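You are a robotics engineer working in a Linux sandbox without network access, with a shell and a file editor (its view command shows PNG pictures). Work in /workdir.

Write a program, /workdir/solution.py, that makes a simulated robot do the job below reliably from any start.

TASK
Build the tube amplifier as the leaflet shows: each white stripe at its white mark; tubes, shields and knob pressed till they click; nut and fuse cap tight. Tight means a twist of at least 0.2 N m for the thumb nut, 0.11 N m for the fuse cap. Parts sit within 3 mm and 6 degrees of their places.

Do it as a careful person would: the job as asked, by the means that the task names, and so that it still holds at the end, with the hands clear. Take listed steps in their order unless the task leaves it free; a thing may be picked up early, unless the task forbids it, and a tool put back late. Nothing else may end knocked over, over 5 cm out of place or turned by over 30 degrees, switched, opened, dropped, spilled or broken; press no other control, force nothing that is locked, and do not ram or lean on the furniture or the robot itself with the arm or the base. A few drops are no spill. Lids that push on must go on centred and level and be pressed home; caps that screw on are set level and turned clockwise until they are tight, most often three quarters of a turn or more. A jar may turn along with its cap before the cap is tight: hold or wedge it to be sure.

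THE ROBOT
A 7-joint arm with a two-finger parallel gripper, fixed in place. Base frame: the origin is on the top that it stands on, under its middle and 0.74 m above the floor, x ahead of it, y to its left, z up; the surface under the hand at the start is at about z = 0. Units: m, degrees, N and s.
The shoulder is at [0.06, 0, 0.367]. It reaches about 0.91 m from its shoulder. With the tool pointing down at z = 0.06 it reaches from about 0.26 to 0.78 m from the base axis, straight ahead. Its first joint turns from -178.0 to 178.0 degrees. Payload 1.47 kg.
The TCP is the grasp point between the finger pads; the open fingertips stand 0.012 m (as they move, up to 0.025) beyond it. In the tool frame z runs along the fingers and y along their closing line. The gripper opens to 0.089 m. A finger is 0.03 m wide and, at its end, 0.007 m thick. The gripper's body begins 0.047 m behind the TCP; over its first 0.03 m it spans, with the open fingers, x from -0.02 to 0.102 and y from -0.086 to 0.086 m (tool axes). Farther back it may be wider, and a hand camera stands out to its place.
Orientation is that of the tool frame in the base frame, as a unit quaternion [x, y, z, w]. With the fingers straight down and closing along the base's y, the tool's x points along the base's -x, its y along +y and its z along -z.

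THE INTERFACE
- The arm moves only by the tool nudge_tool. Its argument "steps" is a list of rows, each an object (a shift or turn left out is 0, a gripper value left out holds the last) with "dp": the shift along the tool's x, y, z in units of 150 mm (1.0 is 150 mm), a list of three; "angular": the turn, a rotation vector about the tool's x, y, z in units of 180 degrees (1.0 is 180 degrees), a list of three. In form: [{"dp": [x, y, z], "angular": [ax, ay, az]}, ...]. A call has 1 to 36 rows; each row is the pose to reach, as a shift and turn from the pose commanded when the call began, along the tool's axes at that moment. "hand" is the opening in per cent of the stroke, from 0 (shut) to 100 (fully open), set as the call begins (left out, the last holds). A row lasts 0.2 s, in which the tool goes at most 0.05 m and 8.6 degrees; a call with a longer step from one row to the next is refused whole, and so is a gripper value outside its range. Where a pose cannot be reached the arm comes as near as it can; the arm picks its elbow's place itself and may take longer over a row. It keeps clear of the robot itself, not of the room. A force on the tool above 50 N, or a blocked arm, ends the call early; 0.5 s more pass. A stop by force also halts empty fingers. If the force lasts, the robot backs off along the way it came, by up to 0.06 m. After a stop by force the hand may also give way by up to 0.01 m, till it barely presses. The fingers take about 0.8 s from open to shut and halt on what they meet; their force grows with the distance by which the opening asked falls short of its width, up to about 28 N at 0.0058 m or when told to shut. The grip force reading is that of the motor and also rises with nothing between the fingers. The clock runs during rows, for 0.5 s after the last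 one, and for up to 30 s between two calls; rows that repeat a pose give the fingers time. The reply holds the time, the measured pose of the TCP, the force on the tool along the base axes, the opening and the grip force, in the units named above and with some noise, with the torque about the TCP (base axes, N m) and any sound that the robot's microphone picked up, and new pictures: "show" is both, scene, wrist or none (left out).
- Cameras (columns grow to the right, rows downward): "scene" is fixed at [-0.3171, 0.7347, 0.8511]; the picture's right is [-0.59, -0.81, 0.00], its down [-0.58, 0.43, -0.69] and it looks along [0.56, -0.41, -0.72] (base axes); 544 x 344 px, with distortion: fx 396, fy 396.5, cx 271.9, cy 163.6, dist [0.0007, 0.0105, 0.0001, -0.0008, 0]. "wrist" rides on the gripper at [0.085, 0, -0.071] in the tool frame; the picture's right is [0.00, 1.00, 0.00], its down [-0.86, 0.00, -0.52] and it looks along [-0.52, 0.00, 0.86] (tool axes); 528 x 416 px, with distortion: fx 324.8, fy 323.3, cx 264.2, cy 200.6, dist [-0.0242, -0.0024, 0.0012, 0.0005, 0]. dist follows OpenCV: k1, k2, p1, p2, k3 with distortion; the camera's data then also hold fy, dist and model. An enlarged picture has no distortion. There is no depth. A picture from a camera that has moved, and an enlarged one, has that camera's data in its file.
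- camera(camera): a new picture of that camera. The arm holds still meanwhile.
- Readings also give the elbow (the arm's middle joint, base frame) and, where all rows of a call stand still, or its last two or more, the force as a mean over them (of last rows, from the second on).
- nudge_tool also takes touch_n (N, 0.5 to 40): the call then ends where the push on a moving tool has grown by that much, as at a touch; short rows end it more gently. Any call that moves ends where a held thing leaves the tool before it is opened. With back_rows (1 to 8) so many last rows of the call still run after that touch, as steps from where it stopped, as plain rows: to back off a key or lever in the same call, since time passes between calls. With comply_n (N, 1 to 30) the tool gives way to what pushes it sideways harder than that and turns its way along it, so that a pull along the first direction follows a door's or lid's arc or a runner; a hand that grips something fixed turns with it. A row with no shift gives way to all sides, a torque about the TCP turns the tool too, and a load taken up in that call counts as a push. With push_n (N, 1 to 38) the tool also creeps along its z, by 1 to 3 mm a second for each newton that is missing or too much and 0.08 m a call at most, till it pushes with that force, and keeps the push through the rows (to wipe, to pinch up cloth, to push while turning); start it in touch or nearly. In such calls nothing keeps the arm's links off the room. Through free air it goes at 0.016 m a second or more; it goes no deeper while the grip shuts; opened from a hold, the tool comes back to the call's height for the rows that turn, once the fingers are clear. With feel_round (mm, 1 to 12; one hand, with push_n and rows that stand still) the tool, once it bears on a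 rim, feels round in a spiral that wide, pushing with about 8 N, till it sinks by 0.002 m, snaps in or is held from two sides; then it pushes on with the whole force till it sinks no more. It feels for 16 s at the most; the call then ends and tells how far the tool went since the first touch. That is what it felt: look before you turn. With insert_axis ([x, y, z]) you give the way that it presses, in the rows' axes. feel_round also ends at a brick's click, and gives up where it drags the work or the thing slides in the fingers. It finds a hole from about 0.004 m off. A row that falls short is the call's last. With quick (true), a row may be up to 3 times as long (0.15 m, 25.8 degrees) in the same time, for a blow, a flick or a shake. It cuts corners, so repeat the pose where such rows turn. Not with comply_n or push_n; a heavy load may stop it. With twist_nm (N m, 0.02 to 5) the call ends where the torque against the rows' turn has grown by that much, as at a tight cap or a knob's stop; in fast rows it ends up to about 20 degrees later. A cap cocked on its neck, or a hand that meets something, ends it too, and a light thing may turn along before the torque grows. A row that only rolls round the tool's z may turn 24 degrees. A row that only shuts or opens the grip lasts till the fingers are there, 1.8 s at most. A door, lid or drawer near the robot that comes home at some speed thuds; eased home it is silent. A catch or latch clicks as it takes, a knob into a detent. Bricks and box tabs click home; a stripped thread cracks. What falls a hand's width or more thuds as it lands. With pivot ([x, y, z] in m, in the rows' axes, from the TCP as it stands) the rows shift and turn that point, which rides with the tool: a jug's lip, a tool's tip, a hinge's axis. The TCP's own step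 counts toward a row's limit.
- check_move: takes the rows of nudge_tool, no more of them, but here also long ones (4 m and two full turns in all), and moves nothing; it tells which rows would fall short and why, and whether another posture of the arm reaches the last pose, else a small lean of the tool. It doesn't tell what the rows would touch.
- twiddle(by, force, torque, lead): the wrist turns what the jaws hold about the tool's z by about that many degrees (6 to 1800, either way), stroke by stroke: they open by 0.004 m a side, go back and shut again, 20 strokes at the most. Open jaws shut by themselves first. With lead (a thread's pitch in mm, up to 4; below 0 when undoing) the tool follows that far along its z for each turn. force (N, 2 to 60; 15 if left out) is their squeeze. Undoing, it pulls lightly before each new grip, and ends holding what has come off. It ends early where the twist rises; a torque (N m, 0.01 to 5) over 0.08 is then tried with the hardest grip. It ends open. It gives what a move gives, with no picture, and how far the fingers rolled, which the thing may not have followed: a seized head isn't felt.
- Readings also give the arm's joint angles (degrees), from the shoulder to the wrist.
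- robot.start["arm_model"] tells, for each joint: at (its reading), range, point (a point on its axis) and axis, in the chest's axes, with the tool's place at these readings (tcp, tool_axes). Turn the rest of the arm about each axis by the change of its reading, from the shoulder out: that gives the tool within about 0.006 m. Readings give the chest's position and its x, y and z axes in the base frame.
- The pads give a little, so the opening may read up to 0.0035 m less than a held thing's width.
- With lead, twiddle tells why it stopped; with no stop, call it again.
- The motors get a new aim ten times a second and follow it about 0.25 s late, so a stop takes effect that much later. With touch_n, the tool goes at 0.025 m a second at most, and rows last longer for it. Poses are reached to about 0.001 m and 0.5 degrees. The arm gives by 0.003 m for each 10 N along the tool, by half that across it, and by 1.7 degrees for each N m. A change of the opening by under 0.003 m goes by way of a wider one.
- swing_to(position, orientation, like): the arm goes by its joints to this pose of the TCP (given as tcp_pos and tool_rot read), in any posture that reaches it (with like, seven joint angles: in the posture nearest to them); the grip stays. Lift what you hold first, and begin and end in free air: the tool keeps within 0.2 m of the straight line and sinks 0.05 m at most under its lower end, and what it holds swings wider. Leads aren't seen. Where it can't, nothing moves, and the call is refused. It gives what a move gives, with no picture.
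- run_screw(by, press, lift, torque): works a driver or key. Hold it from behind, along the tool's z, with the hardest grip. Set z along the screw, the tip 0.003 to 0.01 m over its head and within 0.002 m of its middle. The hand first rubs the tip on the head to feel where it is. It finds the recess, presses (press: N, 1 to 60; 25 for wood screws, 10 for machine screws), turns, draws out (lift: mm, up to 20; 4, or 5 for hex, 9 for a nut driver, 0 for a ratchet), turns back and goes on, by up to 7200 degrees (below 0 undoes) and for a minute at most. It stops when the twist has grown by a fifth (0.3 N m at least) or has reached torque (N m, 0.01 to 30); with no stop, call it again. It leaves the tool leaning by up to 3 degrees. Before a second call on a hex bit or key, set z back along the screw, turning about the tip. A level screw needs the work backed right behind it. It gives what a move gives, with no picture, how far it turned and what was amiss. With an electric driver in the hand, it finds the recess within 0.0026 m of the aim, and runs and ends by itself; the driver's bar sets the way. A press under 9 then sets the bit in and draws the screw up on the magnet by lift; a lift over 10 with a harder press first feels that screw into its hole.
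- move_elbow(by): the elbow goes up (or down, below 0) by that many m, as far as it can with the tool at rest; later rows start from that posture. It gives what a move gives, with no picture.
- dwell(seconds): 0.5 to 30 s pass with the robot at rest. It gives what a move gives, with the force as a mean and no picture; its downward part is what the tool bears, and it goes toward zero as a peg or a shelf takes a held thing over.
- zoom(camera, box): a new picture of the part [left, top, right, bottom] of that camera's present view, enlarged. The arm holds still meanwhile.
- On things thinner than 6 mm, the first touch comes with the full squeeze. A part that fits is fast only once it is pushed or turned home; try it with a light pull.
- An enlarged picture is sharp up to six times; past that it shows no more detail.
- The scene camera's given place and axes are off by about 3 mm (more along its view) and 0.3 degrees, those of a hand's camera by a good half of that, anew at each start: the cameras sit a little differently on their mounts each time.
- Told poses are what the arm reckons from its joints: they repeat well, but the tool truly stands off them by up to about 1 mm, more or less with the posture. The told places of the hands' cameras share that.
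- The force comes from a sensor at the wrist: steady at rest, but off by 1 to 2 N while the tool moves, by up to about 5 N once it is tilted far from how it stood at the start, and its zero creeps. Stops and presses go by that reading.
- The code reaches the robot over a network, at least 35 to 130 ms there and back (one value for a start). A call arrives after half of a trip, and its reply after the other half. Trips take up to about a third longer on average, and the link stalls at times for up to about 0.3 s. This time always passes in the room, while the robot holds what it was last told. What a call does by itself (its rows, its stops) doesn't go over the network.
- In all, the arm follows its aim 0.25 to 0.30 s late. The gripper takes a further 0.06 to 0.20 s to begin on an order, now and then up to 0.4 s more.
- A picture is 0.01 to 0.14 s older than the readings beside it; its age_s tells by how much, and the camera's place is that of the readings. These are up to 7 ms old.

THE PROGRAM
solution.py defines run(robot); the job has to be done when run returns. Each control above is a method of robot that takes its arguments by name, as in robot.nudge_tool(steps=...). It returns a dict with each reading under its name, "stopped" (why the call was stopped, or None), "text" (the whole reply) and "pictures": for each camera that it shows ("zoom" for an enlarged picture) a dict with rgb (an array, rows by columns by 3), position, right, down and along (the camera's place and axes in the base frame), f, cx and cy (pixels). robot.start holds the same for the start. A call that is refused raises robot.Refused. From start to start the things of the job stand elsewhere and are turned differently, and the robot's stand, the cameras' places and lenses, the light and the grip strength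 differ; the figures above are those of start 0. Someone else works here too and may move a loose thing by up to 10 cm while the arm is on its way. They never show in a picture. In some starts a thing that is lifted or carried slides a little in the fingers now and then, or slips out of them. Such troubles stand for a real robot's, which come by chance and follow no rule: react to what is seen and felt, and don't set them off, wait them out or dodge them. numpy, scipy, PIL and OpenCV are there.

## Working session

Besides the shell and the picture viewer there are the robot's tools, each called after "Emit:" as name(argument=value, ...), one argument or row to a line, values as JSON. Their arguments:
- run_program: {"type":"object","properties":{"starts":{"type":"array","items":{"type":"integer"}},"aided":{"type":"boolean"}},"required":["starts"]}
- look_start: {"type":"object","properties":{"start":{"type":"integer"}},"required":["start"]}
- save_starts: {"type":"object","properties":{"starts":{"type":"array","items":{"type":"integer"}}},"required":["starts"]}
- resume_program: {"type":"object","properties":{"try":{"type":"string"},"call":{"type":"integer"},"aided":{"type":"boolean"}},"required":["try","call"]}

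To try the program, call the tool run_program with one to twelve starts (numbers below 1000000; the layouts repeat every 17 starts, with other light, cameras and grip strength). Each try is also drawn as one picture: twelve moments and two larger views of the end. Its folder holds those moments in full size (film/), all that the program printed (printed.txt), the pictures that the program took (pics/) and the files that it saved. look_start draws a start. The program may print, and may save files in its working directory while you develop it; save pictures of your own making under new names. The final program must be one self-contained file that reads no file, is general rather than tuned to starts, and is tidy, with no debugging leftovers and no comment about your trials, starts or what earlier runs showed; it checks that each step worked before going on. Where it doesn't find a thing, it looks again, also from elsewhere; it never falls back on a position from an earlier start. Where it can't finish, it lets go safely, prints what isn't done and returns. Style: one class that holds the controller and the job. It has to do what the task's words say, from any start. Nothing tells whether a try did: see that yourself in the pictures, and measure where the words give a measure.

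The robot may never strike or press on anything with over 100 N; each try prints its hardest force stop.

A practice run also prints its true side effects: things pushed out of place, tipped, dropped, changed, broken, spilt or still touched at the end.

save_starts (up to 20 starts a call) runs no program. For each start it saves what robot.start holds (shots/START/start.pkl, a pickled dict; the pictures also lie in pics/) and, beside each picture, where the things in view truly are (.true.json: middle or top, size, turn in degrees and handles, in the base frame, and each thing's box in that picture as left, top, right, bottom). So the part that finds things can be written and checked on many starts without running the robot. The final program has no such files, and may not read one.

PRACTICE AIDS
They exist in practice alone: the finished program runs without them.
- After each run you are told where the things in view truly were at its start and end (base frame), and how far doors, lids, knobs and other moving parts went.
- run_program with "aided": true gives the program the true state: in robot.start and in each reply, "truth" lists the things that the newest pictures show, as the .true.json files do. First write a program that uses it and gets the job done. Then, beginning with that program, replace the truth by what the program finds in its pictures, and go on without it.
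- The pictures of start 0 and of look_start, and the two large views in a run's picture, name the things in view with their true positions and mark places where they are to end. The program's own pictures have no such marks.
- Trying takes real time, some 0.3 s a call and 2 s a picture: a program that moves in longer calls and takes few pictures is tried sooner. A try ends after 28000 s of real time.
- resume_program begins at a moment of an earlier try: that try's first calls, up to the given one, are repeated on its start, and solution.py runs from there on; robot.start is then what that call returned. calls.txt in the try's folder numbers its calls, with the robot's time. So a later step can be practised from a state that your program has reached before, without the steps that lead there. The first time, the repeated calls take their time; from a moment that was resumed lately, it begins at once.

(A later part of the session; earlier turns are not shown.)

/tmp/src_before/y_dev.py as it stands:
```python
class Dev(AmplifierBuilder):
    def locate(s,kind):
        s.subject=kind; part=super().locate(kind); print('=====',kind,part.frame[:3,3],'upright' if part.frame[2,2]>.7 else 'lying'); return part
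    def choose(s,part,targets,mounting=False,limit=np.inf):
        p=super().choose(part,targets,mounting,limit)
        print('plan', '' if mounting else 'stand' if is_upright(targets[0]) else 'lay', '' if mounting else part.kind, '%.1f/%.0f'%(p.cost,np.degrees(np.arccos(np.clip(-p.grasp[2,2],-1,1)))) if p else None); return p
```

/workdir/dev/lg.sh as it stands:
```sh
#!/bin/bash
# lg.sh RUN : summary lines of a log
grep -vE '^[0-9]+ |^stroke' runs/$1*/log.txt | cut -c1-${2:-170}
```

```bash
cd /workdir; cat src/a_geometry.py
```

```text
"""Build the tube amplifier: cover, thumb nut, fuse, fuse cap, knob, tubes and shields.

Things are found by fitting their edges to the pictures. Grasps and routes are chosen with a
sphere model of the arm. Poses are 4 x 4 frames; lengths are in metres, angles in degrees.
A part's frame lies at its foot, with z along its axis and x toward its white stripe.
"""
import contextlib
import itertools
import re
from types import SimpleNamespace as Record

import cv2
import numpy as np
from scipy.spatial.transform import Rotation

SHOULDER = np.array([.06, 0, .367])
UP = np.array([0, 0, 1.])
STROKE = .089
PLAY = .012
LOOKING = .07
HOVER = .09
TABLE = (.98, .82)
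STUD = (.0824, .0358)

# width: between the pads; tips: fingertip height over the foot; mounts: places on the deck;
# mouth and home: height of the foot where it first meets its mount, and when seated;
# repeat: the turn after which the part fits again (0: any); mark: where its stripe has to point;
# slack: for a part that does not click, how far over its home it counts as put on.
PARTS = {
    'cover': Record(width=.056, depth=.070, height=.058, tips=.030, repeat=180, slack=.0025,
                    mounts=[STUD], mouth=.104, home=.050),
    'thumb nut': Record(width=.027, height=.014, tips=.003, repeat=0, tight=.2, pitch=.001,
                        slack=.0085, mounts=[STUD], mouth=.119, home=.108),
    'fuse': Record(width=.006, height=.032, tips=.020, repeat=0, slack=.0025,
                   mounts=[(.0468, -.0465)], mouth=.068, home=.052),
    'fuse cap': Record(width=.026, height=.025, tips=.009, repeat=0, tight=.11, pitch=.002,
                       slack=.0078, mounts=[(.0468, -.0465)], mouth=.0696, home=.0625),
    'knob': Record(width=.031, height=.018, tips=.004, repeat=360, mark=90,
                   mounts=[(.1053, -.0465)], mouth=.064, home=.053),
    'tall tube': Record(width=.035, height=.101, tips=.056, repeat=360, mark=-90,
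                        mounts=[(-.0155, .0423), (-.088, .0423)], mouth=.063, home=.0515),
    'short tube': Record(width=.031, height=.073, tips=.038, repeat=360, mark=-90,
                         mounts=[(-.0155, -.0363), (-.088, -.0363)], mouth=.063, home=.0515),
    'shield': Record(width=.039, height=.078, tips=.048, repeat=0,
                     mounts=[(-.0155, -.0363), (-.088, -.0363)], mouth=.1245, home=.050),
}
# holes: where the parts of these kinds stand; floor: the height of their feet there.
RACKS = {
    'holder': Record(width=.124, depth=.124, height=.018, kinds=('tall tube', 'short tube'),
                     holes=[(x, y) for x in (-.035, .035) for y in (-.035, .035)], floor=.005),
    'block': Record(width=.044, depth=.044, height=.014, kinds=('fuse',), holes=[(0, 0)], floor=0),
}
THINGS = {**RACKS, **PARTS}
TRANSFORMER = Record(width=.047, depth=.061, height=.104, tips=.08)


# ---------------------------------------------------------------- frames

def turn(axis, degrees):
    """A turn about 'x', 'y' or 'z'. An array of angles gives a stack of frames."""
    angle = np.radians(degrees)
    frame = np.zeros(np.shape(angle) + (4, 4)) + np.eye(4)
    i, j = {'x': (1, 2), 'y': (2, 0), 'z': (0, 1)}[axis]
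    frame[..., i, i] = frame[..., j, j] = np.cos(angle)
    frame[..., j, i], frame[..., i, j] = np.sin(angle), -np.sin(angle)
    return frame


def shift(x=0, y=0, z=0):
    offset = np.stack(np.broadcast_arrays(x, y, z), -1)
    frame = np.zeros(offset.shape[:-1] + (4, 4)) + np.eye(4)
    frame[..., :3, 3] = offset
    return frame


def spin(vector):
    """The frame of a rotation vector in radians."""
    frame = np.zeros(np.shape(vector)[:-1] + (4, 4)) + np.eye(4)
    frame[..., :3, :3] = Rotation.from_rotvec(vector).as_matrix()
    return frame


def rotation_vector(frame):
    return Rotation.from_matrix(frame[..., :3, :3]).as_rotvec()


def moved(frame, offset):
    """The frame shifted along the base axes."""
    return shift(*np.moveaxis(np.asarray(offset), -1, 0)) @ frame


def inverse(frame):
    return np.linalg.inv(frame)


def apply(frame, points):
    return np.asarray(points) @ np.swapaxes(frame[..., :3, :3], -1, -2) + frame[..., None, :3, 3]


def length(vectors):
    return np.linalg.norm(vectors, axis=-1)


def unit(vectors):
    return vectors / (length(vectors)[..., None] + 1e-12)


def dot(a, b):
    return (a * b).sum(-1)


def heading(vectors):
    return np.degrees(np.arctan2(vectors[..., 1], vectors[..., 0]))


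def wrap(degrees):
    return (degrees + 180) % 360 - 180


def is_upright(frame):
    return frame[2, 2] > .7


def middle(thing):
    return apply(thing.frame, [THINGS[thing.kind].height / 2 * UP])[0]


def apart(first, second):
    """How far the points of a hand-sized thing lie apart between two frames."""
    probes = [[0, 0, 0], [0, 0, .06], [.04, 0, 0]]
    return length(apply(first, probes) - apply(second, probes)).max()


def line(start, goal, count=30):
    """Frames from start to goal along a straight line, turning evenly."""
    share = np.linspace(0, 1, count)[:, None]
    frames = start @ spin(share * rotation_vector(inverse(start) @ goal))
    frames[:, :3, 3] = start[:3, 3] + share * (goal - start)[:3, 3]
    return frames


# ---------------------------------------------------------------- solids and the arm's model

def prism(frame, size_x, size_y, low, high, corner=0., margin=.012):
    """An upright solid in `frame`; `margin` is the room that the arm likes to leave round it."""
    return Record(into=inverse(frame @ shift(z=(low + high) / 2)), corner=corner, margin=margin,
                  half=np.array([size_x / 2 - corner, size_y / 2 - corner, (high - low) / 2]))


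def cylinder(frame, width, low, high, margin=.012):
    return prism(frame, width, width, low, high, width / 2, margin)


def distance(points, solid):
    """Signed distance of points from a solid."""
    x, y, z = np.moveaxis(np.abs(apply(solid.into, points)) - solid.half, -1, 0)
    flat = np.hypot(np.maximum(x, 0), np.maximum(y, 0)) + np.minimum(np.maximum(x, y), 0)
    flat -= solid.corner
    return np.hypot(np.maximum(flat, 0), np.maximum(z, 0)) + np.minimum(np.maximum(flat, z), 0)


def solid_for(spec, frame):
    if hasattr(spec, 'depth'):
        return prism(frame, spec.width, spec.depth, 0, spec.height,
                     margin=.004 if hasattr(spec, 'holes') else .012)
    return cylinder(frame, spec.width, 0, spec.height)


def solid_of(thing):
    return solid_for(THINGS[thing.kind], thing.frame)


def chassis_solids(chassis):
    stud = chassis @ shift(*STUD)
    core = [prism(stud, .048, .063, 0, .104, margin=.002), cylinder(stud, .006, 0, .119, .002)]
    for solid in core:
        solid.transformer = True
    return [prism(chassis, .294, .164, 0, .051, margin=.003)] + core


def mount_solids(chassis):
    """The sockets and the fuse holder."""
    return [cylinder(chassis @ shift(*mount), width, 0, height, .002)
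            for kind, width, height in (('tall tube', .034, .063), ('short tube', .034, .063),
                                        ('fuse', .017, .0686)) for mount in PARTS[kind].mounts]


def mount_frame(chassis, spec, mount):
    return chassis @ shift(*mount, spec.home) @ turn('z', getattr(spec, 'mark', 0))


def percent(opening):
    return float(np.clip(100 * opening / STROKE, 0, 100))


def fingertip(opening):
    """How far the fingertips stand beyond the TCP."""
    return np.sqrt(.055 ** 2 - (opening / 2 - .009) ** 2) - .0299


def hand_spheres(opening):
    """The hand as rows of x, y, z and radius in the tool frame."""
    tip, inner = fingertip(opening), opening / 2
    spheres = [(-.04, 0, -.095, .018), (-.04, 0, -.122, .018), (.091, 0, -.078, .022),
               (.091, 0, -.097, .022), (.05, 0, -.125, .014), (.07, 0, -.11, .014),
               (0, 0, -.072, .025), (0, 0, -.17, .045), (0, 0, -.21, .045), (0, 0, -.25, .05)]
    for side in (-1, 1):
        for back, thick in ((0, .007), (.01, .008), (.02, .013), (.03, .015), (.04, .018),
                            (.05, .026), (.061, .034)):
            spheres += [(x, side * (inner + thick), tip - back, 0) for x in (-.015, 0, .015)]
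        spheres += [(x, side * inner, tip - back, 0) for x in (-.015, .015) for back in (0, .02)]
        spheres += [(0, side * (inner + .031), z, .016) for z in (-.057, -.08)]
        spheres += [(0, side * .03, -.072, .025), (0, side * .016, -.105, .038),
                    (0, side * .016, -.135, .038)]
    return np.array(spheres)


def span(spec, grip=None):
    """A part's width between the pads in this grip, or else in the widest."""
    if grip is not None and abs(grip[1, 1]) < .7:
        return spec.width
    return getattr(spec, 'depth', spec.width)


def hull(spec):
    """Points on a part's outside, in its frame."""
    if hasattr(spec, 'depth'):
        rim = [(x * spec.width / 2, y * spec.depth / 2) for x in (-1, 0, 1) for y in (-1, 0, 1)]
    else:
        rim = spec.width / 2 * turn('z', np.arange(0, 360, 45))[:, :2, 0]
    return np.array([(x, y, z) for x, y in rim for z in np.linspace(0, spec.height, 4)])


def laden_spheres(spec, grip):
    """The hand with a part in it; `grip` is the part's frame in the tool frame."""
    points = apply(grip, hull(spec))
    return np.vstack([hand_spheres(span(spec, grip)), np.c_[points, np.zeros(len(points))]])


def forward(joints):
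    """The tool's frames for a stack of joint angles."""
    frame = shift(*SHOULDER)
    links = [(0, 0), (0, 0), (0, 0), (.0525, .293), (-.0775, .3425), (0, 0), (-.076, .247)]
    for (x, z), axis, angle in zip(links, 'zyzyzyz', joints.T):
        frame = frame @ shift(x, 0, z) @ turn(axis, angle)
    return frame @ turn('z', 180)


def joints_for(tool):
    """Joint angles that bring the tool to this frame with the elbow up."""
    bearing = heading(tool[:3, 3] - SHOULDER)
    joints = np.array([bearing, 0, 0, 130, 0, 50, wrap(bearing - heading(tool[:3, 0]))])
    trials = np.diag([1, 1, .3, 1, 1, 1, 1])
    for _ in range(16):
        tools = forward(np.vstack([joints, joints + trials]))
        errors = np.c_[(tool - tools)[:, :3, 3], .25 * rotation_vector(tool @ inverse(tools))]
        slopes = errors[0] - errors[1:]
        step = slopes @ np.linalg.solve(slopes.T @ slopes + 1e-7 * np.eye(6), errors[0]) @ trials
        joints = joints + step / max(1, np.abs(step).max() / 25)
    return wrap(joints + [0, 0, 0, -90, 0, 0, 0]) + [0, 0, 0, 90, 0, 0, 0]


def arm_posture(tools):
    """The elbow-up posture for a stack of tool frames: its strain and the links' spheres."""
    axis = tools[:, :3, 2]
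    flange = tools[:, :3, 3] - .247 * axis - SHOULDER
    upper, fore = np.hypot(.0525, .293), np.hypot(.0775, .3425)
    hinge = unit(np.cross(UP, flange))
    for _ in range(10):
        wrist = flange + .076 * unit(np.cross(hinge, axis))
        side, span = unit(np.cross(UP, wrist)), length(wrist)
        outward = np.cross(side, UP)
        fold = np.arccos(np.clip((span ** 2 - upper ** 2 - fore ** 2) / (2 * upper * fore), -1, 1))
        pitch = (np.arctan2(dot(wrist, outward), wrist[:, 2])
                 - np.arctan2(fore * np.sin(fold), upper + fore * np.cos(fold)))
        slope = (pitch + fold + np.arctan2(.0775, .3425))[:, None]
        forearm = np.sin(slope) * outward + np.cos(slope) * UP
        hinge = unit(hinge + unit(np.cross(forearm, axis) + .45 * side))
    elbow = upper * (np.sin(pitch)[:, None] * outward + np.cos(pitch)[:, None] * UP)
    bend = np.degrees(fold) + 22.9
    twist = np.degrees(np.arccos(np.clip(dot(hinge, side), -1, 1)))
    roll = np.degrees(np.arccos(np.clip(-dot(hinge, tools[:, :3, 1]), -1, 1)))
    strain = (twist / 70) ** 2
    for value, easy, limit in ((bend, 162, 177), (-bend, -65, -40), (twist, 80, 115),
                               (roll, 145, 169), (-length(wrist[:, :2]), -.11, -.06)):
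        share = np.maximum(value - easy, 0) / (limit - easy)
        strain = strain + np.where(share < 1, 3 * share ** 2, np.inf)
    links = [(wrist, .05), ((wrist + flange) / 2, .055), (elbow, .07), (elbow - .06 * side, .06)]
    links += [(wrist - back * forearm - aside * hinge, .045) for back, aside in
              ((0, .055), (.06, .06), (.12, .04), (.18, 0), (.25, 0), (.32, 0))]
    trunk = [(0 * side, .062), (.06 * side, .06), (.3 * elbow + .04 * side, .055),
             (.6 * elbow, .055)]

    def stack(spheres):
        return np.stack([c for c, _ in spheres], 1) + SHOULDER, np.array([r for _, r in spheres])

    return strain, stack(links), stack(trunk)


def pole_gap(links, radii):
    return (distance(links, POLE) - radii).min(-1)


def is_cramped(tools):
    """Whether the arm is folded nearly shut, or its elbow stands far behind the shoulder."""
    wrist, _, elbow = np.moveaxis(arm_posture(tools)[1][0][:, :3] - SHOULDER, 1, 0)
    return (length(wrist) < .175) | (dot(elbow, unit(wrist * [1, 1, 0])) < -.09)


def risk(tools, spheres, solids, most_strain=np.inf, pole_room=.012):
    """What it costs to hold the tool at each of these frames; infinite where it cannot be."""
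    shape, tools = tools.shape[:-2], tools.reshape(-1, 4, 4)
    strain, (links, link_radii), (trunk, trunk_radii) = arm_posture(tools)
    hand = apply(tools, spheres[:, :3])
    big = (spheres[:, 3] > 0) | (spheres[:, 2] > .025)

    def penalty(gap, margin):
        return np.where(gap > .0015, 6 * np.maximum(1 - gap / margin, 0) ** 2, np.inf)

    gaps = length(hand[:, big, None] - trunk[:, None]) - spheres[big, 3, None] - trunk_radii
    cost = np.minimum(strain, most_strain) + penalty(gaps.min((1, 2)) - .005, .02)
    cost += penalty(pole_gap(links, link_radii) - pole_room, .03)
    for solid in solids:
        near = np.isfinite(cost) & (distance(tools[:, :3, 3], solid) < .35)
        gap = (distance(hand[near], solid) - spheres[:, 3]).min(1, initial=1)
        cost[near] += penalty(gap, solid.margin)
        if solid.into is not POLE.into:
            cost += penalty((distance(links, solid) - link_radii).min(1), .04)
    return cost.reshape(shape)


def way_out(tools):
    """The steepest way up that keeps a part between the open pads."""
    closing = tools[..., :3, 1]
    return unit(UP - closing * closing[..., 2:])


def grasp_options(spec, frame, floor=0.):
    """Tool frames in the part's frame, by yaw and by style, and what each of them costs."""
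    yaws = np.arange(0, 360, 90 if hasattr(spec, 'depth') else 10)
    clearance = .003 if is_upright(frame) or spec.height > .04 else .0016
    if is_upright(frame):
        tilts = np.array([0, 8, -8, 16, -16, 25, -25, 35, -35, 45, -45, 55, -55])
        angles = np.radians(np.abs(tilts))
        heights, bites = spec.tips + .012 * np.cos(angles) + .015 * np.sin(angles), .012
        costs = (tilts / 16) ** 2
    else:
        slants = np.array([45, 55, 65, 78, 90, 105, 125, 135])
        tilts, shares, bites = map(np.ravel, np.meshgrid(
            np.r_[slants, -slants], np.linspace(0, 1, 5), (.012, .007, .004)))
        heights = .32 * spec.height + shares * max(.36 * spec.height, .18 * spec.height + .012)
        costs = (np.minimum(np.abs(tilts), 90) / 70) ** 2 + 1 - shares + 250 * (.012 - bites)
    tip = fingertip(spec.width)
    grasps = (turn('z', yaws)[:, None] @ shift(z=heights) @ turn('x', 180) @ turn('y', tilts)
              @ shift(z=bites - tip))
    tools, hand = frame @ grasps, hand_spheres(spec.width + PLAY)
    tips = np.vstack([hand, hand_spheres(spec.width)])
    lowest = apply(tools, tips[tips[:, 2] > .01, :3])[..., 2].min(-1)
    lift = np.maximum(floor + clearance - lowest, 0) / way_out(tools)[..., 2].clip(.5)
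    grasps = inverse(frame) @ moved(tools, lift[..., None] * way_out(tools))
    axis = apply(inverse(grasps), np.linspace(.25, 1, 61)[:, None] * spec.height * UP)
    covered = .75 * spec.height * ((np.abs(axis[..., 0]) < .015) & (axis[..., 2] < tip)).mean(-1)
    body = hand[hand[:, 3] > 0]
    room = distance(apply(grasps, body[:, :3]), solid_for(spec, np.eye(4))) - body[:, 3]
    good = (room.min(-1) > .003) & (covered > .0018)
    good &= (tools[..., 2, 2] < -.55) & (np.abs(tools[..., 2, 1]) < .55)
    costs = costs + 12 * tools[..., 2, 1] ** 2 + 5 * np.maximum(1 - covered / .008, 0)
    return yaws, grasps, np.where(good, costs, np.inf)


def station_risk(tools, spec, solids, rise=None, costs=0.):
    """Adds the risk of setting a part down from `rise` at these frames, or else of taking it."""
    stops = [(0, 0, PLAY), (0, 0, 0)]
    if rise is None:
        stops += [(0, back, PLAY) for back in (.02, .05, HOVER)] + [(.02, 0, 0)]
    else:
        stops += [(up, 0, PLAY) for up in (.015, .035, .06, rise)]
    worst = np.where(np.isfinite(costs), np.zeros(tools.shape[:-2]), np.inf)
    for up, back, play in stops:
        left = np.isfinite(worst)
        if left.any():
            there = moved(tools[left] @ shift(z=-back), up * way_out(tools[left]))
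            cost = risk(there, hand_spheres(span(spec) + play), solids)
            if up and rise is None:
                # A part that cannot be lifted where it stands can still be drawn aside first.
                cost = cost.clip(max=12)
            worst[left] = np.maximum(worst[left], cost)
    return costs + worst


def stroke_cost(tools, costs):
    """What screwing adds at each yaw and style.

    It needs a wide free run, most of it still ahead. A leaning hand also swings the wrist
    about, the faster the nearer that comes to straight.
    """
    free = costs < costs.min(0) + 4
    ahead, behind = (np.cumprod([np.roll(free, sense * k, 0) for k in range(33)], 0).sum(0) * 10
                     for sense in (1, -1))
    links = arm_posture(tools.reshape(-1, 4, 4))[1][0].reshape(*free.shape, -1, 3)
    axes, forearms = tools[..., :3, 2], unit(links[..., -2, :] - links[..., -1, :])
    swing = length(axes[..., :2]) / (length(np.cross(forearms, axes)) + .01)
    return (300 / np.clip(ahead + behind - 20, 1, 320) + 60 / (ahead + 1)
            + np.minimum((np.isfinite(costs) * swing).max(0) ** 4, 12))


def mounting_cost(chassis):
    """How awkward the whole job is with the chassis standing at this frame."""
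    total, solids = 0, STAND + chassis_solids(chassis)
    for kind, spec in PARTS.items():
        for mount in spec.mounts:
            target = mount_frame(chassis, spec, mount)
            _, grasps, costs = grasp_options(spec, target)
            costs = station_risk(target @ grasps, spec, solids, spec.mouth - spec.home + .06, costs)
            if hasattr(spec, 'tight'):
                costs += stroke_cost(target @ grasps, costs)
            total += min(costs.min(), 40) ** 2 / 8
            if kind not in ('fuse', 'short tube'):
                solids.append(solid_for(spec, target))
    return total


POLE = cylinder(shift(-.095, .17), .075, .1, 2, margin=.03)
STAND = [POLE, prism(shift(.0025, .0485), .283, .361, .063, .104, margin=.015),
         cylinder(shift(.06), .14, 0, .115), cylinder(shift(.06), .11, .1, .33, margin=.02)]
UNDER_STAND = prism(shift(.0025, .0485), .24, .31, 0, .104)
```

```bash
cd /workdir; cat src/y_stress.py src/y_dev.py src/z_log.py; for s in 238 239 241; do echo "=== $s"; dev/lg.sh 041_start$s 200; done
```

```text
class Dev(Dev):
    def drop(s,mount):
        rnd=s.rnd; plan=s.plan; part=s.held
        way=s.route(s.tool,moved(plan.target@plan.turn,plan.rise*UP)@inverse(s.grip),s.spheres(),part)
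        share=rnd.uniform(-.4,.6); path=np.vstack([line(s.tool,way.across[0],8),way.across]); k=int(max(share,0)*len(path))
        if share<0: s.move(moved(s.tool,share*.15*UP)); path=line(s.tool,moved(s.tool,.04*UP),6)
        if k>1: s.follow(path[:k])
        print('DROP',part.kind,round(share,2),s.tool[:3,3],s.reply['time_s']); s.held=None
        s.follow(path[max(k-1,0):max(k-1,0)+6],.015,hand=percent(s.reply['opening']+.012)); s.held=part
        s.fingers(0)
    def mount(s,mount):
        if s.todo: s.todo=False; s.drop(mount)
        print('GOT',s.held.kind,s.reply['time_s']); s.put_back()
    def inspect(s,part):
        ok=s.measure(part); c=[t for t in s.robot.truth if KIND.get(t['name'])==part.kind]
        if c: t=min(c,key=lambda t:length(t['centre']-middle(part))); print('  truth',part.kind,ok,'tilt',t.get('tilt'),'mine',round(np.degrees(np.arccos(part.frame[2,2].clip(-1,1)))),'err',((middle(part)-t['centre'])*1000).round(1))
        if ok: return True
        s.doubt(part); s.search(middle(part)); return False
    def build(s):
        s.rnd=np.random.default_rng(int(s.robot.start['pictures']['wrist']['rgb'].astype(int).sum()))
        s.survey(); s.surveyed=True
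        kinds=['cover','thumb nut','fuse','fuse cap','knob','shield',s.rnd.choice(['tall tube','short tube'])]; s.rnd.shuffle(kinds)
        for kind in kinds:
            s.todo=True; kind=str(kind); t=s.reply['time_s']
            ok=s.fit3(kind); print('All' if ok else 'Not',kind,round(s.reply['time_s']-t))
            if not ok:
                if s.held: s.fingers(s.reply['opening']+PLAY); s.rise()
                break
    def fit3(s,kind):
        trouble=None
        for attempt in range(4):
            try:
                if trouble: s.recover(False)
                if not s.fetch(kind,PARTS[kind].mounts[0]): return False
                s.mount(None); return True
            except RuntimeError as e:
                trouble=e; print(('' if attempt else ' ')+f'{kind}: {e}')
                if 'nowhere' in str(e): break
        return False
import sys
def _spy(name, text, callers=None):
    inner = globals()[name]
    def outer(*a, **k):
        r = inner(*a, **k); who = sys._getframe(1).f_code.co_name
        if callers is None or who in callers: print(who, text(r, *a, **k))
        return r
    globals()[name] = outer
def _fit(r, p, v): return f'{p.kind} {r.scores} like {likeness(r):.2f} moved {((r.frame - p.frame)[:3, 3] * 1000).round(1)} axis {r.frame[:3, 2].round(2)}'
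_spy('settle', _fit, ('measure', 'check_place')); _spy('find_pose', _fit)
_spy('find_stripe', lambda r, p, v: f'stripe {r[0]:.1f} {r[1]:.2f}')
_spy('find_grip', lambda r, k, t, g, v: f'{k} {((r - g)[:3, 3] * 1000).round(1)} {np.degrees(rotation_vector(r @ inverse(g))).round(1)}')
_spy('follow_chassis', lambda r, c, f, v: f'{r[1]:.2f} {((inverse(c) @ r[0])[:2, 3] * 1000).round(1)} {heading((inverse(c) @ r[0])[:3, 0]):.2f}')
_spy('find_seat', lambda r, *a: f'edges {r[1]:.2f}', ('judge_seat',))
_spy('judge_seat', lambda r, p, v: f'{p.kind} {r[0]} {r[1] and round(r[1], 1)} az {wrap(heading(v.frame[:3, 3] - p.frame[:3, 3]) - heading(p.frame[:3, 0])):.0f}'); _spy('find_lean', _fit)
class Dev(AmplifierBuilder):
    def locate(s,kind):
        s.subject=kind; part=super().locate(kind)
        if part: print('=====',kind,part.frame[:3,3],'upright' if part.frame[2,2]>.7 else 'lying' if part.frame[2,2]>-.7 else 'overturned')
        return part
    def choose(s,part,targets,limit=np.inf,mounting=False,**k):
        p=super().choose(part,targets,limit,mounting,**k)
        print('plan', '' if mounting else 'stand' if is_upright(targets[0]) else 'lay', '' if mounting else part.kind, '%.1f/%.0f'%(p.cost,np.degrees(np.arccos(np.clip(-p.grasp[2,2],-1,1)))) if p else None); return p
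    def take_stock(s,views,places,least):
        old=list(s.loose); super().take_stock(views,places,least)
        print('stock',len(views),least,*[f'{t.kind} {likeness(t):.2f} {(middle(t)*1000).round()}' for t in s.loose if not any(t is o for o in old)],'missing',s.missing())
    def where(s,target): print('height',s.held.kind,round(s.height_over(target)*1000,1),s.clicked,((s.tool@s.grip-target)[:2,3]@s.chassis[:2,:2]*1000).round(1))
    def lower(s,target,mouth): super().lower(target,mouth); s.where(target)
    def press_home(s,target,mouth):
        n=s.reply['time_s']
        try: super().press_home(target,mouth)
        finally:
            if s.held and 'first touch' in s.reply['text']: s.where(target)
    def tighten(s,pivot,torque):
        r=super().tighten(pivot,torque); print('tight',round(r,3),s.reply['moment'],s.reply['finger_force']); return r
    def unplug(s,part,error): print('UNPLUG',part.kind,round(error,1)); super().unplug(part,error)


# ===== development harness =====
import pickle, time
class Logged:
    def __init__(s, robot):
        s.r = robot; s.Refused = robot.Refused; s.start = robot.start; s.n = 0; s.truth = robot.start.get('truth', []); s.pics = []; s.owner = None; s.limit = globals().get('LIMIT', 1400)
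    def __getattr__(s, name):
        def call(**k):
            import inspect
            who = '/'.join([f.function for f in inspect.stack(0)[1:7] if f.function not in ('follow', 'call', 'build', 'run', 'picture', 'close_up', 'fit', 'fetch', 'persist', 'prepare', '<module>', '_run_code', 'run_path', '_run_module_code', 'move')][:3][::-1])
            s.n += 1
            if s.owner and s.owner.reply['time_s'] > s.start['time_s'] + s.limit: raise SystemError('dev time limit')
            try: r = getattr(s.r, name)(**k)
            except s.Refused as e:
                print(s.n, who, name, 'REFUSED', str(e)[:200]); raise
            extra = [l[:60 if name != 'check_move' and l.startswith('stopped') else 170] for l in r['text'].split('\n') if l and not l.startswith(('time_s', 'tcp_pos', 'tool_rot', 'contact_force', 'moment', 'opening', 'finger_force', 'joint', 'elbow', 'chest', 'stops so', 'truth', 'mean f', 'pic'))]
            if name in ('camera', 'zoom'):
                s.truth = r.get('truth', []); o = s.owner
                p = list(r['pictures'].values())[0]
                s.pics.append(dict(n=s.n, who=who, pic={a: b for a, b in p.items() if a != 'rgb'}, camera=k['camera'], truth=s.truth, tool=o.tool.copy(), opening=o.reply['opening'], held=o.held and o.held.kind, grip=o.grip, q=o.reply['joint angles'],
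                                   subject=getattr(o, 'subject', None), mount=o.camera, state=pickle.dumps(dict(chassis=o.chassis, table=o.table, leaflet=o.leaflet, loose=o.loose, fitted=o.fitted, camera=o.camera, wood=o.wood))))
                print(s.n, who, name)
            elif name == 'check_move':
                print(s.n, who, 'check', extra)
            else:
                print(s.n, who, len(k.get('steps', [])), {a: (round(b, 2) if isinstance(b, float) else b) for a, b in k.items() if a not in ('steps', 'insert_axis', 'position', 'orientation', 'like', 'pivot')} or '', 't%.0f' % r['time_s'], 'p', *np.round(np.array(r['tcp_pos']) * 1000, 1), 'F', *r['contact_force'], 'Mz', r['moment'][2], 'o%.1f' % (1000 * r['opening']), 'q', *np.round(r['joint angles']).astype(int), extra or '')
            return r
        return call
    def save(s):
        pickle.dump(s.pics, open('pics.pkl', 'wb'))
def run(robot):
    np.set_printoptions(precision=4, suppress=True, linewidth=200)
    log = Logged(robot)
    b = globals().get('Dev', AmplifierBuilder)(log); log.owner = b
    import contextlib
    try:
        with open('log.txt', 'w') as f, contextlib.redirect_stdout(f): b.build()
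    except SystemError as e: print(e)
    finally:
        print(*[l[:150] for l in open('log.txt') if l.startswith(('All', 'Not', 'NO ', 'survey:', 'TROUBLE') + tuple(k + ':' for k in PARTS))][:12], sep='', end='')
        print(*[l[:40] + l[l.find('[\'the'):][:60] + '\n' for l in open('log.txt') if 'leant' in l][:3], end='')
        import resource; log.save(); print('cpu', round(time.process_time()), 'MB', resource.getrusage(0).ru_maxrss // 1000, 'calls', log.n, 'pics', len(log.pics), 'robot time', b.reply['time_s'])
=== 238
survey 0.81 [18.2  2.9] 0.19
stock 14 0.65 block 1.12 [249. -96.   7.] holder 0.91 [294. 463.   9.] tall tube 1.11 [157. 433.  18.] short tube 1.10 [132. 564.  36.] short tube 1.09 [312. 418.  42.] knob 1.09 [282. -12.   9.] tall
measure tall tube [0.4783 0.5855] like 1.08 moved [-0. -0.  0.] axis [0. 0. 1.]
measure stripe 172.8 1.05
  truth tall tube True tilt 0 mine 0 err [ 0.2  0.  -0.5]
===== tall tube [0.3392 0.482  0.005 ] upright
plan   0.1/0
check_place tall tube [0.3745 0.5634] like 0.89 moved [0.1 0.  0. ] axis [0. 0. 1.]
DROP tall tube 0.5 [0.3357 0.3739 0.2245] 127.4
 tall tube: it slipped out of the fingers
check_chassis 0.87 [ 0.  -0.1] -0.00
stock 5 0.75 tall tube 1.09 [385. 289.  18.] missing []
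measure tall tube [0.4186 0.7134] like 1.02 moved [ 0.2 -0.4  0. ] axis [ 0.99 -0.12  0.  ]
  truth tall tube True tilt 90 mine 90 err [0.4 0.4 0.5]
===== tall tube [0.1073 0.4396 0.0175] lying
plan stand tall tube 1.0/55
check_place tall tube [0.4145 0.6142] like 0.98 moved [-0.3 -0.4  0. ] axis [ 0.99 -0.12  0.  ]
check_grip tall tube [0. 0. 0.] [0. 0. 0.]
height tall tube -0.0 False [-0.4  0.8]
measure tall tube [0.4211 0.6629] like 1.01 moved [-0.2  0.3  0. ] axis [0. 0. 1.]
measure stripe 11.3 0.05
measure tall tube [0.4608 0.6714] like 1.08 moved [ 0. -0.  0.] axis [0. 0. 1.]
measure stripe 11.3 0.04
measure tall tube [0.4784 0.6882] like 1.12 moved [-0.  -0.1  0. ] axis [0. 0. 1.]
measure stripe 10.8 0.06
measure tall tube [0.4964 0.668 ] like 1.15 moved [-0.  -0.1  0. ] axis [0. 0. 1.]
measure stripe 15.7 1.18
  truth tall tube True tilt 0 mine 0 err [ 0.6  0.5 -0.5]
===== tall tube [0.2485 0.4445 0.005 ] upright
plan   0.1/0
check_place tall tube [0.3588 0.5799] like 0.86 moved [0.  0.1 0. ] axis [0. 0. 1.]
GOT tall tube 238.9
check_grip tall tube [0. 0. 0.] [ 0.  0. -0.]
height tall tube 0.1 False [-0.6 -0.4]
All tall tube 170
measure thumb nut [0.817  0.8333] like 0.98 moved [-1.   0.2  0. ] axis [0. 0. 1.]
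  truth thumb nut True tilt 0 mine 0 err [-0.1 -0.3  0. ]
===== thumb nut [ 0.2799 -0.2393  0.    ] upright
plan   7.5/25
check_place thumb nut [0.6395 0.7143] like 0.78 moved [0.  0.5 0. ] axis [0. 0. 1.]
DROP thumb nut 0.3 [ 0.3117 -0.2085  0.1371] 278.8
 thumb nut: it slipped out of the fingers
check_chassis 0.86 [-0.1 -0.1] -0.02
stock 5 0.75 missing ['thumb nut']
stock 11 0.7 thumb nut 0.78 [ 270. -237.    7.] missing []
measure thumb nut [0.7971 0.8775] like 0.97 moved [-1.6 -1.2 14. ] axis [ 0. -0. -1.]
  truth thumb nut True tilt 180 mine 180 err [-0.1  0.2  0. ]
===== thumb nut [ 0.2679 -0.2378  0.014 ] overturned
plan stand thumb nut None
plan lay thumb nut None
plan stand thumb nut None
plan lay thumb nut None
plan stand thumb nut None
plan lay thumb nut None
plan stand thumb nut None
plan lay thumb nut None
plan stand thumb nut None
plan lay thumb nut None
plan stand thumb nut None
plan lay thumb nut None
plan stand thumb nut None
plan lay thumb nut None
plan stand thumb nut None
plan lay thumb nut None
plan stand thumb nut None
plan lay thumb nut None
plan stand thumb nut None
plan lay thumb nut None
plan stand thumb nut None
plan lay thumb nut None
thumb nut: there is no way to take it
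check_chassis 0.87 [0.3 0.1] -0.05
stock 2 0.75 thumb nut 0.82 [ 268. -236.    7.] missing []
measure thumb nut [0.8188 0.8824] like 1.00 moved [-0.1 -1.2 14. ] axis [ 0. -0. -1.]
  truth thumb nut True tilt 180 mine 180 err [-0.1  0.5  0. ]
===== thumb nut [ 0.2679 -0.2375  0.014 ] overturned
plan stand thumb nut None
plan lay thumb nut None
plan stand thumb nut None
plan lay thumb nut None
plan stand thumb nut None
plan lay thumb nut None
plan stand thumb nut None
plan lay thumb nut None
plan stand thumb nut None
plan lay thumb nut None
plan stand thumb nut None
plan lay thumb nut None
plan stand thumb nut None
plan lay thumb nut None
plan stand thumb nut None
plan lay thumb nut None
plan stand thumb nut None
plan lay thumb nut None
plan stand thumb nut None
plan lay thumb nut None
plan stand thumb nut None
plan lay thumb nut None
thumb nut: there is no way to take it
check_chassis 0.86 [-0.3  0.2] 0.06
stock 2 0.75 thumb nut 0.80 [ 268. -237.    7.] missing []
measure thumb nut [0.8163 0.8824] like 0.99 moved [-0.  -1.3 14. ] axis [ 0. -0. -1.]
  truth thumb nut True tilt 180 mine 180 err [0.1 0.1 0. ]
===== thumb nut [ 0.2681 -0.2379  0.014 ] overturned
plan stand thumb nut None
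plan lay thumb nut None
plan stand thumb nut None
plan lay thumb nut None
plan stand thumb nut None
plan lay thumb nut None
plan stand thumb nut None
plan lay thumb nut None
plan stand thumb nut None
plan lay thumb nut None
plan stand thumb nut None
plan lay thumb nut None
plan stand thumb nut None
plan lay thumb nut None
plan stand thumb nut None
plan lay thumb nut None
plan stand thumb nut None
plan lay thumb nut None
plan stand thumb nut None
plan lay thumb nut None
plan stand thumb nut None
plan lay thumb nut None
thumb nut: there is no way to take it
Not thumb nut 274
=== 239
survey 0.77 [3.9 2.5] -0.24
stock 14 0.65 holder 0.92 [544. 128.   9.] block 0.89 [ 172. -141.    7.] short tube 1.00 [545.  79.  42.] cover 0.97 [ 222. -296.   29.] tall tube 0.96 [444. 225.  18.] tall tube 0.94 [524. 284.  18.
measure cover [0.7051 0.7965] like 0.86 moved [ 0.6 -1.3  0. ] axis [0. 0. 1.]
  truth cover True tilt 0 mine 0 err [ 0.2 -0.2  0. ]
===== cover [ 0.2222 -0.2972  0.    ] upright
plan   0.6/8
check_place cover [0.628  0.6667] like 0.76 moved [-0.2  0.2  0. ] axis [0. 0. 1.]
DROP cover 0.3 [ 0.2406 -0.2734  0.2189] 130.6
 cover: it slipped out of the fingers
check_chassis 0.86 [0.4 0.1] 0.02
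stock 6 0.75 cover 0.94 [ 132. -323.   29.] missing ['fuse cap']
stock 13 0.7 fuse cap 0.84 [ 102. -271.   13.] missing []
measure cover [0.7918 0.8569] like 0.96 moved [0.3 0.3 0. ] axis [0. 0. 1.]
  truth cover True tilt 0 mine 0 err [0.3 1.  0. ]
===== cover [ 0.1323 -0.323   0.    ] upright
plan   0.6/8
check_place cover [0.6347 0.6667] like 0.77 moved [ 0.9 -1.   0. ] axis [0. 0. 1.]
GOT cover 264.8
check_grip cover [-0.5  0.   0. ] [-0. -0. -0.]
All cover 191
measure fuse [0.3969 0.1917] like 1.09 moved [-0.9 -0.5  0. ] axis [0. 0. 1.]
  truth fuse True tilt 0 mine 0 err [-0.5  0.8  0. ]
===== fuse [ 0.1715 -0.1412  0.    ] upright
plan   2.5/25
check_place fuse [0.2684 0.011 ] like 0.68 moved [0.5 0.1 0. ] axis [0. 0. 1.]
DROP fuse 0.24 [ 0.1845 -0.1395  0.178 ] 293.8
 fuse: it slipped out of the fingers
check_chassis 0.86 [-0.2  0. ] 0.03
stock 6 0.75 missing ['fuse']
measure fuse [ 0.1395 -0.2504] like 0.22 moved [3.2 5.6 0. ] axis [0. 0. 1.]
measure fuse [ 0.1395 -0.2504] like 0.22 moved [0. 0. 0.] axis [0. 0. 1.]
stock 13 0.7 fuse 0.86 [ 113. -282.   16.] missing []
measure fuse [ 0.271  -0.4945] like 0.50 moved [ 3.7 -4.4  3. ] axis [-0.27 -0.96 -0.  ]
measure fuse [ 0.271  -0.4945] like 0.50 moved [0. 0. 0.] axis [-0.27 -0.96 -0.  ]
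===== fuse [ 0.1169 -0.286   0.003 ] lying
plan stand fuse None
plan lay fuse None
measure cover [0.8188 0.8547] like 0.99 moved [-0.1 -0.   0. ] axis [-0. -0.  1.]
  truth cover True tilt 0 mine 0 err [ 0.1  1.1 -0. ]
plan stand cover 0.0/0
check_place cover [0.6131 0.6407] like 0.74 moved [-0.3 -0.7  0. ] axis [-0. -0.  1.]
check_grip cover [-0.5  0.   0. ] [ 0.  0. -0.]
measure fuse [0.1174 0.0965] like -0.01 moved [ 0.9  6.  -0. ] axis [-1.   -0.09  0.  ]
measure fuse [0.1174 0.0965] like -0.01 moved [0. 0. 0.] axis [-1.   -0.09  0.  ]
stock 4 0.75 missing ['fuse']
measure fuse [ 0.1332 -0.2546] like 0.21 moved [3.6 5.6 0. ] axis [0. 0. 1.]
measure fuse [0.2461 0.272 ] like 0.75 moved [ 24.6 -12.3  -2.3] axis [-0.32  0.95  0.04]
measure fuse [0.261  0.3413] like 0.82 moved [ 0.  -2.8  0. ] axis [-0.31  0.95  0.04]
  truth fuse True tilt 90 mine 88 err [-10.7   5.9  -4.7]
===== fuse [ 0.2004 -0.1503 -0.0023] lying
plan stand fuse None
plan lay fuse None
plan stand fuse None
plan lay fuse None
plan stand fuse None
plan lay fuse None
plan stand fuse None
plan lay fuse None
plan stand fuse None
plan lay fuse None
plan stand fuse None
plan lay fuse None
plan stand fuse None
plan lay fuse None
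plan stand fuse None
plan lay fuse None
plan stand fuse None
plan lay fuse None
plan stand fuse None
plan lay fuse None
fuse: there is no way to take it
check_chassis 0.85 [-0.  0.] -0.05
stock 6 0.75 missing []
measure fuse [0.2515 0.3768] like 0.82 moved [ 0.4 -0.1  0. ] axis [-0.32  0.95  0.04]
  truth fuse True tilt 90 mine 88 err [-10.3   5.8  -4.7]
===== fuse [ 0.2008 -0.1504 -0.0023] lying
plan stand fuse None
plan lay fuse None
plan stand fuse None
plan lay fuse None
plan stand fuse None
plan lay fuse None
plan stand fuse None
plan lay fuse None
plan stand fuse None
plan lay fuse None
plan stand fuse None
plan lay fuse None
plan stand fuse None
plan lay fuse None
plan stand fuse None
plan lay fuse None
plan stand fuse None
plan lay fuse None
plan stand fuse None
plan lay fuse None
plan stand fuse None
plan lay fuse None
fuse: there is no way to take it
check_chassis 0.85 [-0.3 -0. ] 0.03
stock 6 0.75 missing []
measure fuse [0.2595 0.4292] like 0.86 moved [0.  0.1 0. ] axis [-0.32  0.95  0.04]
  truth fuse True tilt 90 mine 88 err [-10.3   5.9  -4.7]
===== fuse [ 0.2008 -0.1503 -0.0023] lying
plan stand fuse None
plan lay fuse None
plan stand fuse None
plan lay fuse None
plan stand fuse None
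plan lay fuse None
plan stand fuse None
plan lay fuse None
plan stand fuse None
plan lay fuse None
plan stand fuse None
plan lay fuse None
plan stand fuse None
plan lay fuse None
plan stand fuse None
plan lay fuse None
plan stand fuse None
plan lay fuse None
plan stand fuse None
plan lay fuse None
plan stand fuse None
plan lay fuse None
fuse: there is no way to take it
Not fuse 376
=== 241
survey 0.76 [-7.8  1.6] 0.65
stock 14 0.65 holder 1.01 [455.  68.   9.] block 0.93 [  97. -255.    7.] tall tube 1.13 [639. -50.  18.] cover 1.07 [ 130. -334.   29.] fuse 0.98 [  98. -255.   16.] thumb nut 0.96 [ 406. -160.    7.
measure shield [0.6521 0.8607] like 0.87 moved [-0.1  0.   0. ] axis [0. 0. 1.]
  truth shield True tilt 0 mine 0 err [ 0.7 -0.1  0. ]
===== shield [0.2967 0.1839 0.    ] upright
plan   1.8/16
check_place shield [0.5657 0.7692] like 0.76 moved [-0.7 -0.3  0. ] axis [0. 0. 1.]
DROP shield 0.01 [0.2985 0.1855 0.1666] 133.8
 shield: it slipped out of the fingers
check_chassis 0.84 [-0.2 -0.1] -0.21
stock 6 0.75 shield 0.89 [214. 224.  20.] missing []
measure shield [0.7094 0.8696] like 0.93 moved [-0.6  0.4  0. ] axis [0. 0. 1.]
  truth shield True tilt 0 mine 0 err [ 0.2 -0.4  0. ]
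===== shield [0.4652 0.2526 0.    ] upright
plan   1.8/16
check_place shield [0.5999 0.7692] like 0.79 moved [-0.4 -0.5  0. ] axis [0. 0. 1.]
GOT shield 196.6
check_grip shield [-0.5  0.  -0.5] [-0.  0. -0.]
All shield 122
measure thumb nut [0.7725 0.8333] like 0.94 moved [ 0.5 -0.5  0. ] axis [0. 0. 1.]
  truth thumb nut True tilt 0 mine 0 err [ 0.  -0.3  0. ]
===== thumb nut [ 0.406  -0.1603  0.    ] upright
plan   3.7/16
check_place thumb nut [0.6204 0.7143] like 0.76 moved [-1.2  0.3  0. ] axis [0. 0. 1.]
DROP thumb nut 0.42 [ 0.3544 -0.1778  0.216 ] 229.4
 thumb nut: it slipped out of the fingers
check_chassis 0.84 [ 0.  -0.1] -0.01
stock 6 0.75 thumb nut 1.04 [ 321. -185.    7.] missing []
measure thumb nut [0.7734 0.873 ] like 0.95 moved [ 1.  -0.1  0. ] axis [0. 0. 1.]
  truth thumb nut True tilt 0 mine 0 err [ 0.2 -0.3  0. ]
===== thumb nut [ 0.3222 -0.1853  0.    ] upright
plan   5.7/8
check_place thumb nut [0.624  0.7143] like 0.77 moved [-0.4  0.2  0. ] axis [0. 0. 1.]
GOT thumb nut 300.7
check_grip thumb nut [-1.   0.   0.5] [ 0. -0. -0.]
All thumb nut 103
measure fuse cap [0.6622 0.6016] like 0.78 moved [ 0.2 -0.4  0. ] axis [0. 0. 1.]
  truth fuse cap True tilt 0 mine 0 err [-0.2 -0.9 -0.5]
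===== fuse cap [ 0.2268 -0.3989  0.    ] upright
plan   6.5/25
check_place fuse cap [0.5548 0.4533] like 0.65 moved [0.6 0.2 0. ] axis [0. 0. 1.]
DROP fuse cap 0.37 [ 0.261  -0.3124  0.2115] 334.6
 fuse cap: it slipped out of the fingers
check_chassis 0.85 [0.1 0. ] -0.03
stock 6 0.75 missing ['fuse cap']
stock 13 0.7 missing ['fuse cap']
stock 14 0.58 missing ['fuse cap']
stock 6 0.75 missing ['fuse cap']
stock 13 0.7 missing ['fuse cap']
stock 14 0.58 fuse cap 0.65 [   8. -121.   13.] missing []
measure fuse cap [0.5405 0.2501] like 0.59 moved [-15.3 -17.6   0. ] axis [0.58 0.81 0.  ]
measure fuse cap [0.5405 0.2501] like 0.59 moved [0. 0. 0.] axis [0.58 0.81 0.  ]
  truth fuse cap True tilt 90 mine 90 err [-0.2  1.5 -0. ]
===== fuse cap [ 0.0016 -0.1296  0.013 ] lying
plan stand fuse cap None
plan lay fuse cap None
plan stand fuse cap None
plan lay fuse cap None
plan stand fuse cap None
plan lay fuse cap None
plan stand fuse cap None
plan lay fuse cap None
plan stand fuse cap None
plan lay fuse cap None
plan stand fuse cap None
plan lay fuse cap None
plan stand fuse cap None
plan lay fuse cap None
plan stand fuse cap None
plan lay fuse cap None
plan stand fuse cap None
plan lay fuse cap None
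plan stand fuse cap None
plan lay fuse cap None
plan stand fuse cap None
plan lay fuse cap None
fuse cap: there is no way to take it
check_chassis 0.85 [-0. -0.] -0.02
stock 5 0.75 missing ['fuse cap']
stock 12 0.7 missing ['fuse cap']
stock 14 0.58 missing ['fuse cap']
stock 5 0.75 missing ['fuse cap']
stock 10 0.7 missing ['fuse cap']
stock 14 0.58 short tube 0.73 [ 306. -125.   88.] missing ['fuse cap']
stock 3 0.75 missing ['fuse cap']
stock 7 0.7 missing ['fuse cap']
stock 14 0.58 short tube 0.75 [556. 217.  36.] missing ['fuse cap']
Not fuse cap 820
```

```bash
cd /workdir; for s in 243 246 250 254; do echo "=== $s"; dev/lg.sh 041_start$s 160 | grep -vE '^(measure|check_|  truth .* True tilt 0)' | uniq | awk '{ if ($0 ~ /^plan (stand|lay) .* None/) {n++; next} if (n) print "   (" n " plans None)"; n=0; print }' | tail -32; done
```

```text
=== 243
DROP knob 0.33 [ 0.2724 -0.3068  0.1652] 1104.0
 knob: it slipped out of the fingers
stock 6 0.75 knob 1.09 [ 240. -279.    9.] missing []
  truth knob True tilt 180 mine 180 err [ 0.6 -0.5  0. ]
===== knob [ 0.2406 -0.2785  0.018 ] overturned
   (1 plans None)
plan lay knob 3.9/125
knob: the fingers met something
stock 6 0.75 missing []
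  truth knob True tilt 180 mine 180 err [ 0.7 -0.4  0. ]
===== knob [ 0.2407 -0.2784  0.018 ] overturned
   (1 plans None)
plan lay knob 3.9/125
  truth knob True tilt 90 mine 90 err [ 1.3 -0.2 -0.5]
===== knob [0.2202 0.3164 0.0155] lying
plan stand knob 2.2/55
  truth knob True tilt 180 mine 180 err [0.2 0.7 0. ]
===== knob [0.2232 0.3117 0.018 ] overturned
   (1 plans None)
plan lay knob 2.4/125
  truth knob True tilt 180 mine 180 err [0.1 0.6 0. ]
===== knob [0.2231 0.3116 0.018 ] overturned
   (1 plans None)
plan lay knob 2.4/125
  truth knob True tilt 180 mine 180 err [-0.1  0.6  0. ]
===== knob [0.2229 0.3116 0.018 ] overturned
   (1 plans None)
plan lay knob 2.4/125
  truth knob True tilt 180 mine 180 err [0.1 0.6 0. ]
===== knob [0.2231 0.3116 0.018 ] overturned
   (1 plans None)
plan lay knob 2.4/125
=== 246
  truth tall tube True tilt 90 mine 90 err [ 0.3 -0.1  0.5]
===== tall tube [0.6503 0.2651 0.0175] lying
plan stand tall tube 1.1/65
height tall tube 0.1 False [-0.  -0.1]
===== tall tube [0.497  0.1265 0.005 ] upright
plan   0.3/8
DROP tall tube 0.18 [0.4956 0.128  0.2056] 900.6
 tall tube: it slipped out of the fingers
stock 6 0.75 tall tube 1.05 [462.  49.  17.] missing []
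  truth tall tube True tilt 90 mine 90 err [0.7 0.4 0.5]
===== tall tube [0.3759 0.1714 0.0175] lying
plan stand tall tube 1.5/55
height tall tube -0.3 False [ 0.7 -0.2]
===== tall tube [0.4951 0.1259 0.005 ] upright
plan   0.3/8
GOT tall tube 1015.7
height tall tube 10.0 False [0.4 0.1]
height tall tube 0.3 False [-0.9 -0.2]
All tall tube 188
===== cover [ 0.2404 -0.4527 -0.    ] upright
plan   1.1/16
DROP cover 0.28 [ 0.2566 -0.4192  0.2235] 1056.1
 cover: it slipped out of the fingers
stock 4 0.75 missing ['cover']
stock 11 0.7 missing ['cover']
stock 14 0.58 fuse 0.79 [ 387. -343.   16.] cover 0.76 [ 404. -408.   35.] missing []
  truth cover True tilt 87 mine 88 err [-0.3 -0.8  1.4]
===== cover [ 0.3775 -0.3924  0.0375] lying
   (22 plans None)
cover: there is no way to take it
stock 4 0.75 missing ['cover', 'fuse', 'shield']
stock 8 0.7 cover 0.74 [ 405. -405.   35.] missing ['shield']
=== 250
All fuse 126
  truth tall tube True tilt 90 mine 90 err [0.2 0.1 0.5]
===== tall tube [0.3116 0.2526 0.0175] lying
plan stand tall tube 1.6/45
height tall tube 0.3 False [0.6 0.4]
===== tall tube [0.4604 0.1607 0.005 ] upright
plan   0.0/0
DROP tall tube 0.28 [0.4582 0.1362 0.2045] 283.3
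 tall tube: it slipped out of the fingers
stock 6 0.75 tall tube 0.97 [458. 135.  68.] missing []
===== tall tube [0.4578 0.1349 0.018 ] upright
plan stand tall tube 0.0/0
height tall tube 0.1 False [ 0.1 -0.1]
===== tall tube [0.5591 0.1642 0.005 ] upright
plan   0.0/0
GOT tall tube 400.4
height tall tube 0.1 False [-0.1 -0.1]
All tall tube 206
===== cover [ 0.334  -0.3858  0.    ] upright
plan   0.3/8
DROP cover 0.58 [ 0.3513 -0.2481  0.2992] 437.8
 cover: it slipped out of the fingers
stock 6 0.75 missing ['cover']
stock 12 0.7 missing ['cover']
stock 14 0.58 missing ['cover']
stock 5 0.75 missing ['cover']
stock 10 0.7 missing ['cover']
stock 14 0.58 missing ['cover']
stock 5 0.75 missing ['cover']
stock 10 0.7 missing ['cover']
stock 14 0.58 missing ['cover']
Not cover 660
=== 254
plan stand knob 2.7/25
===== knob [-0.0372  0.5488  0.    ] upright
plan   None
plan stand knob 1.0/8
===== knob [ 0.4101 -0.1328  0.    ] upright
plan   4.6/8
DROP knob 0.29 [ 0.4216 -0.0826  0.1957] 866.7
 knob: it slipped out of the fingers
stock 6 0.75 knob 0.98 [420. -64.   9.] missing []
===== knob [ 0.4196 -0.0639  0.    ] upright
plan   2.5/16
GOT knob 938.2
All knob 186
===== fuse [ 0.2219 -0.0277  0.    ] upright
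plan   2.7/25
DROP fuse 0.48 [0.2563 0.0615 0.2205] 969.3
 fuse: it slipped out of the fingers
stock 6 0.75 fuse 0.90 [253. 110.   3.] missing []
  truth fuse True tilt 90 mine 90 err [ 0.3 -0.1  0. ]
===== fuse [0.2535 0.1259 0.003 ] lying
   (22 plans None)
fuse: there is no way to take it
stock 6 0.75 missing ['fuse']
stock 11 0.7 missing ['fuse']
stock 14 0.58 fuse 0.93 [253. 110.   3.] missing []
  truth fuse True tilt 90 mine 90 err [ 0.2 -0.4  0. ]
===== fuse [0.253  0.0936 0.003 ] lying
   (1 plans None)
plan lay fuse 5.1/78
  truth fuse True tilt 90 mine 90 err [-0.4  0.   0. ]
===== fuse [-0.0532  0.5505  0.003 ] lying
plan stand fuse 4.6/45
```

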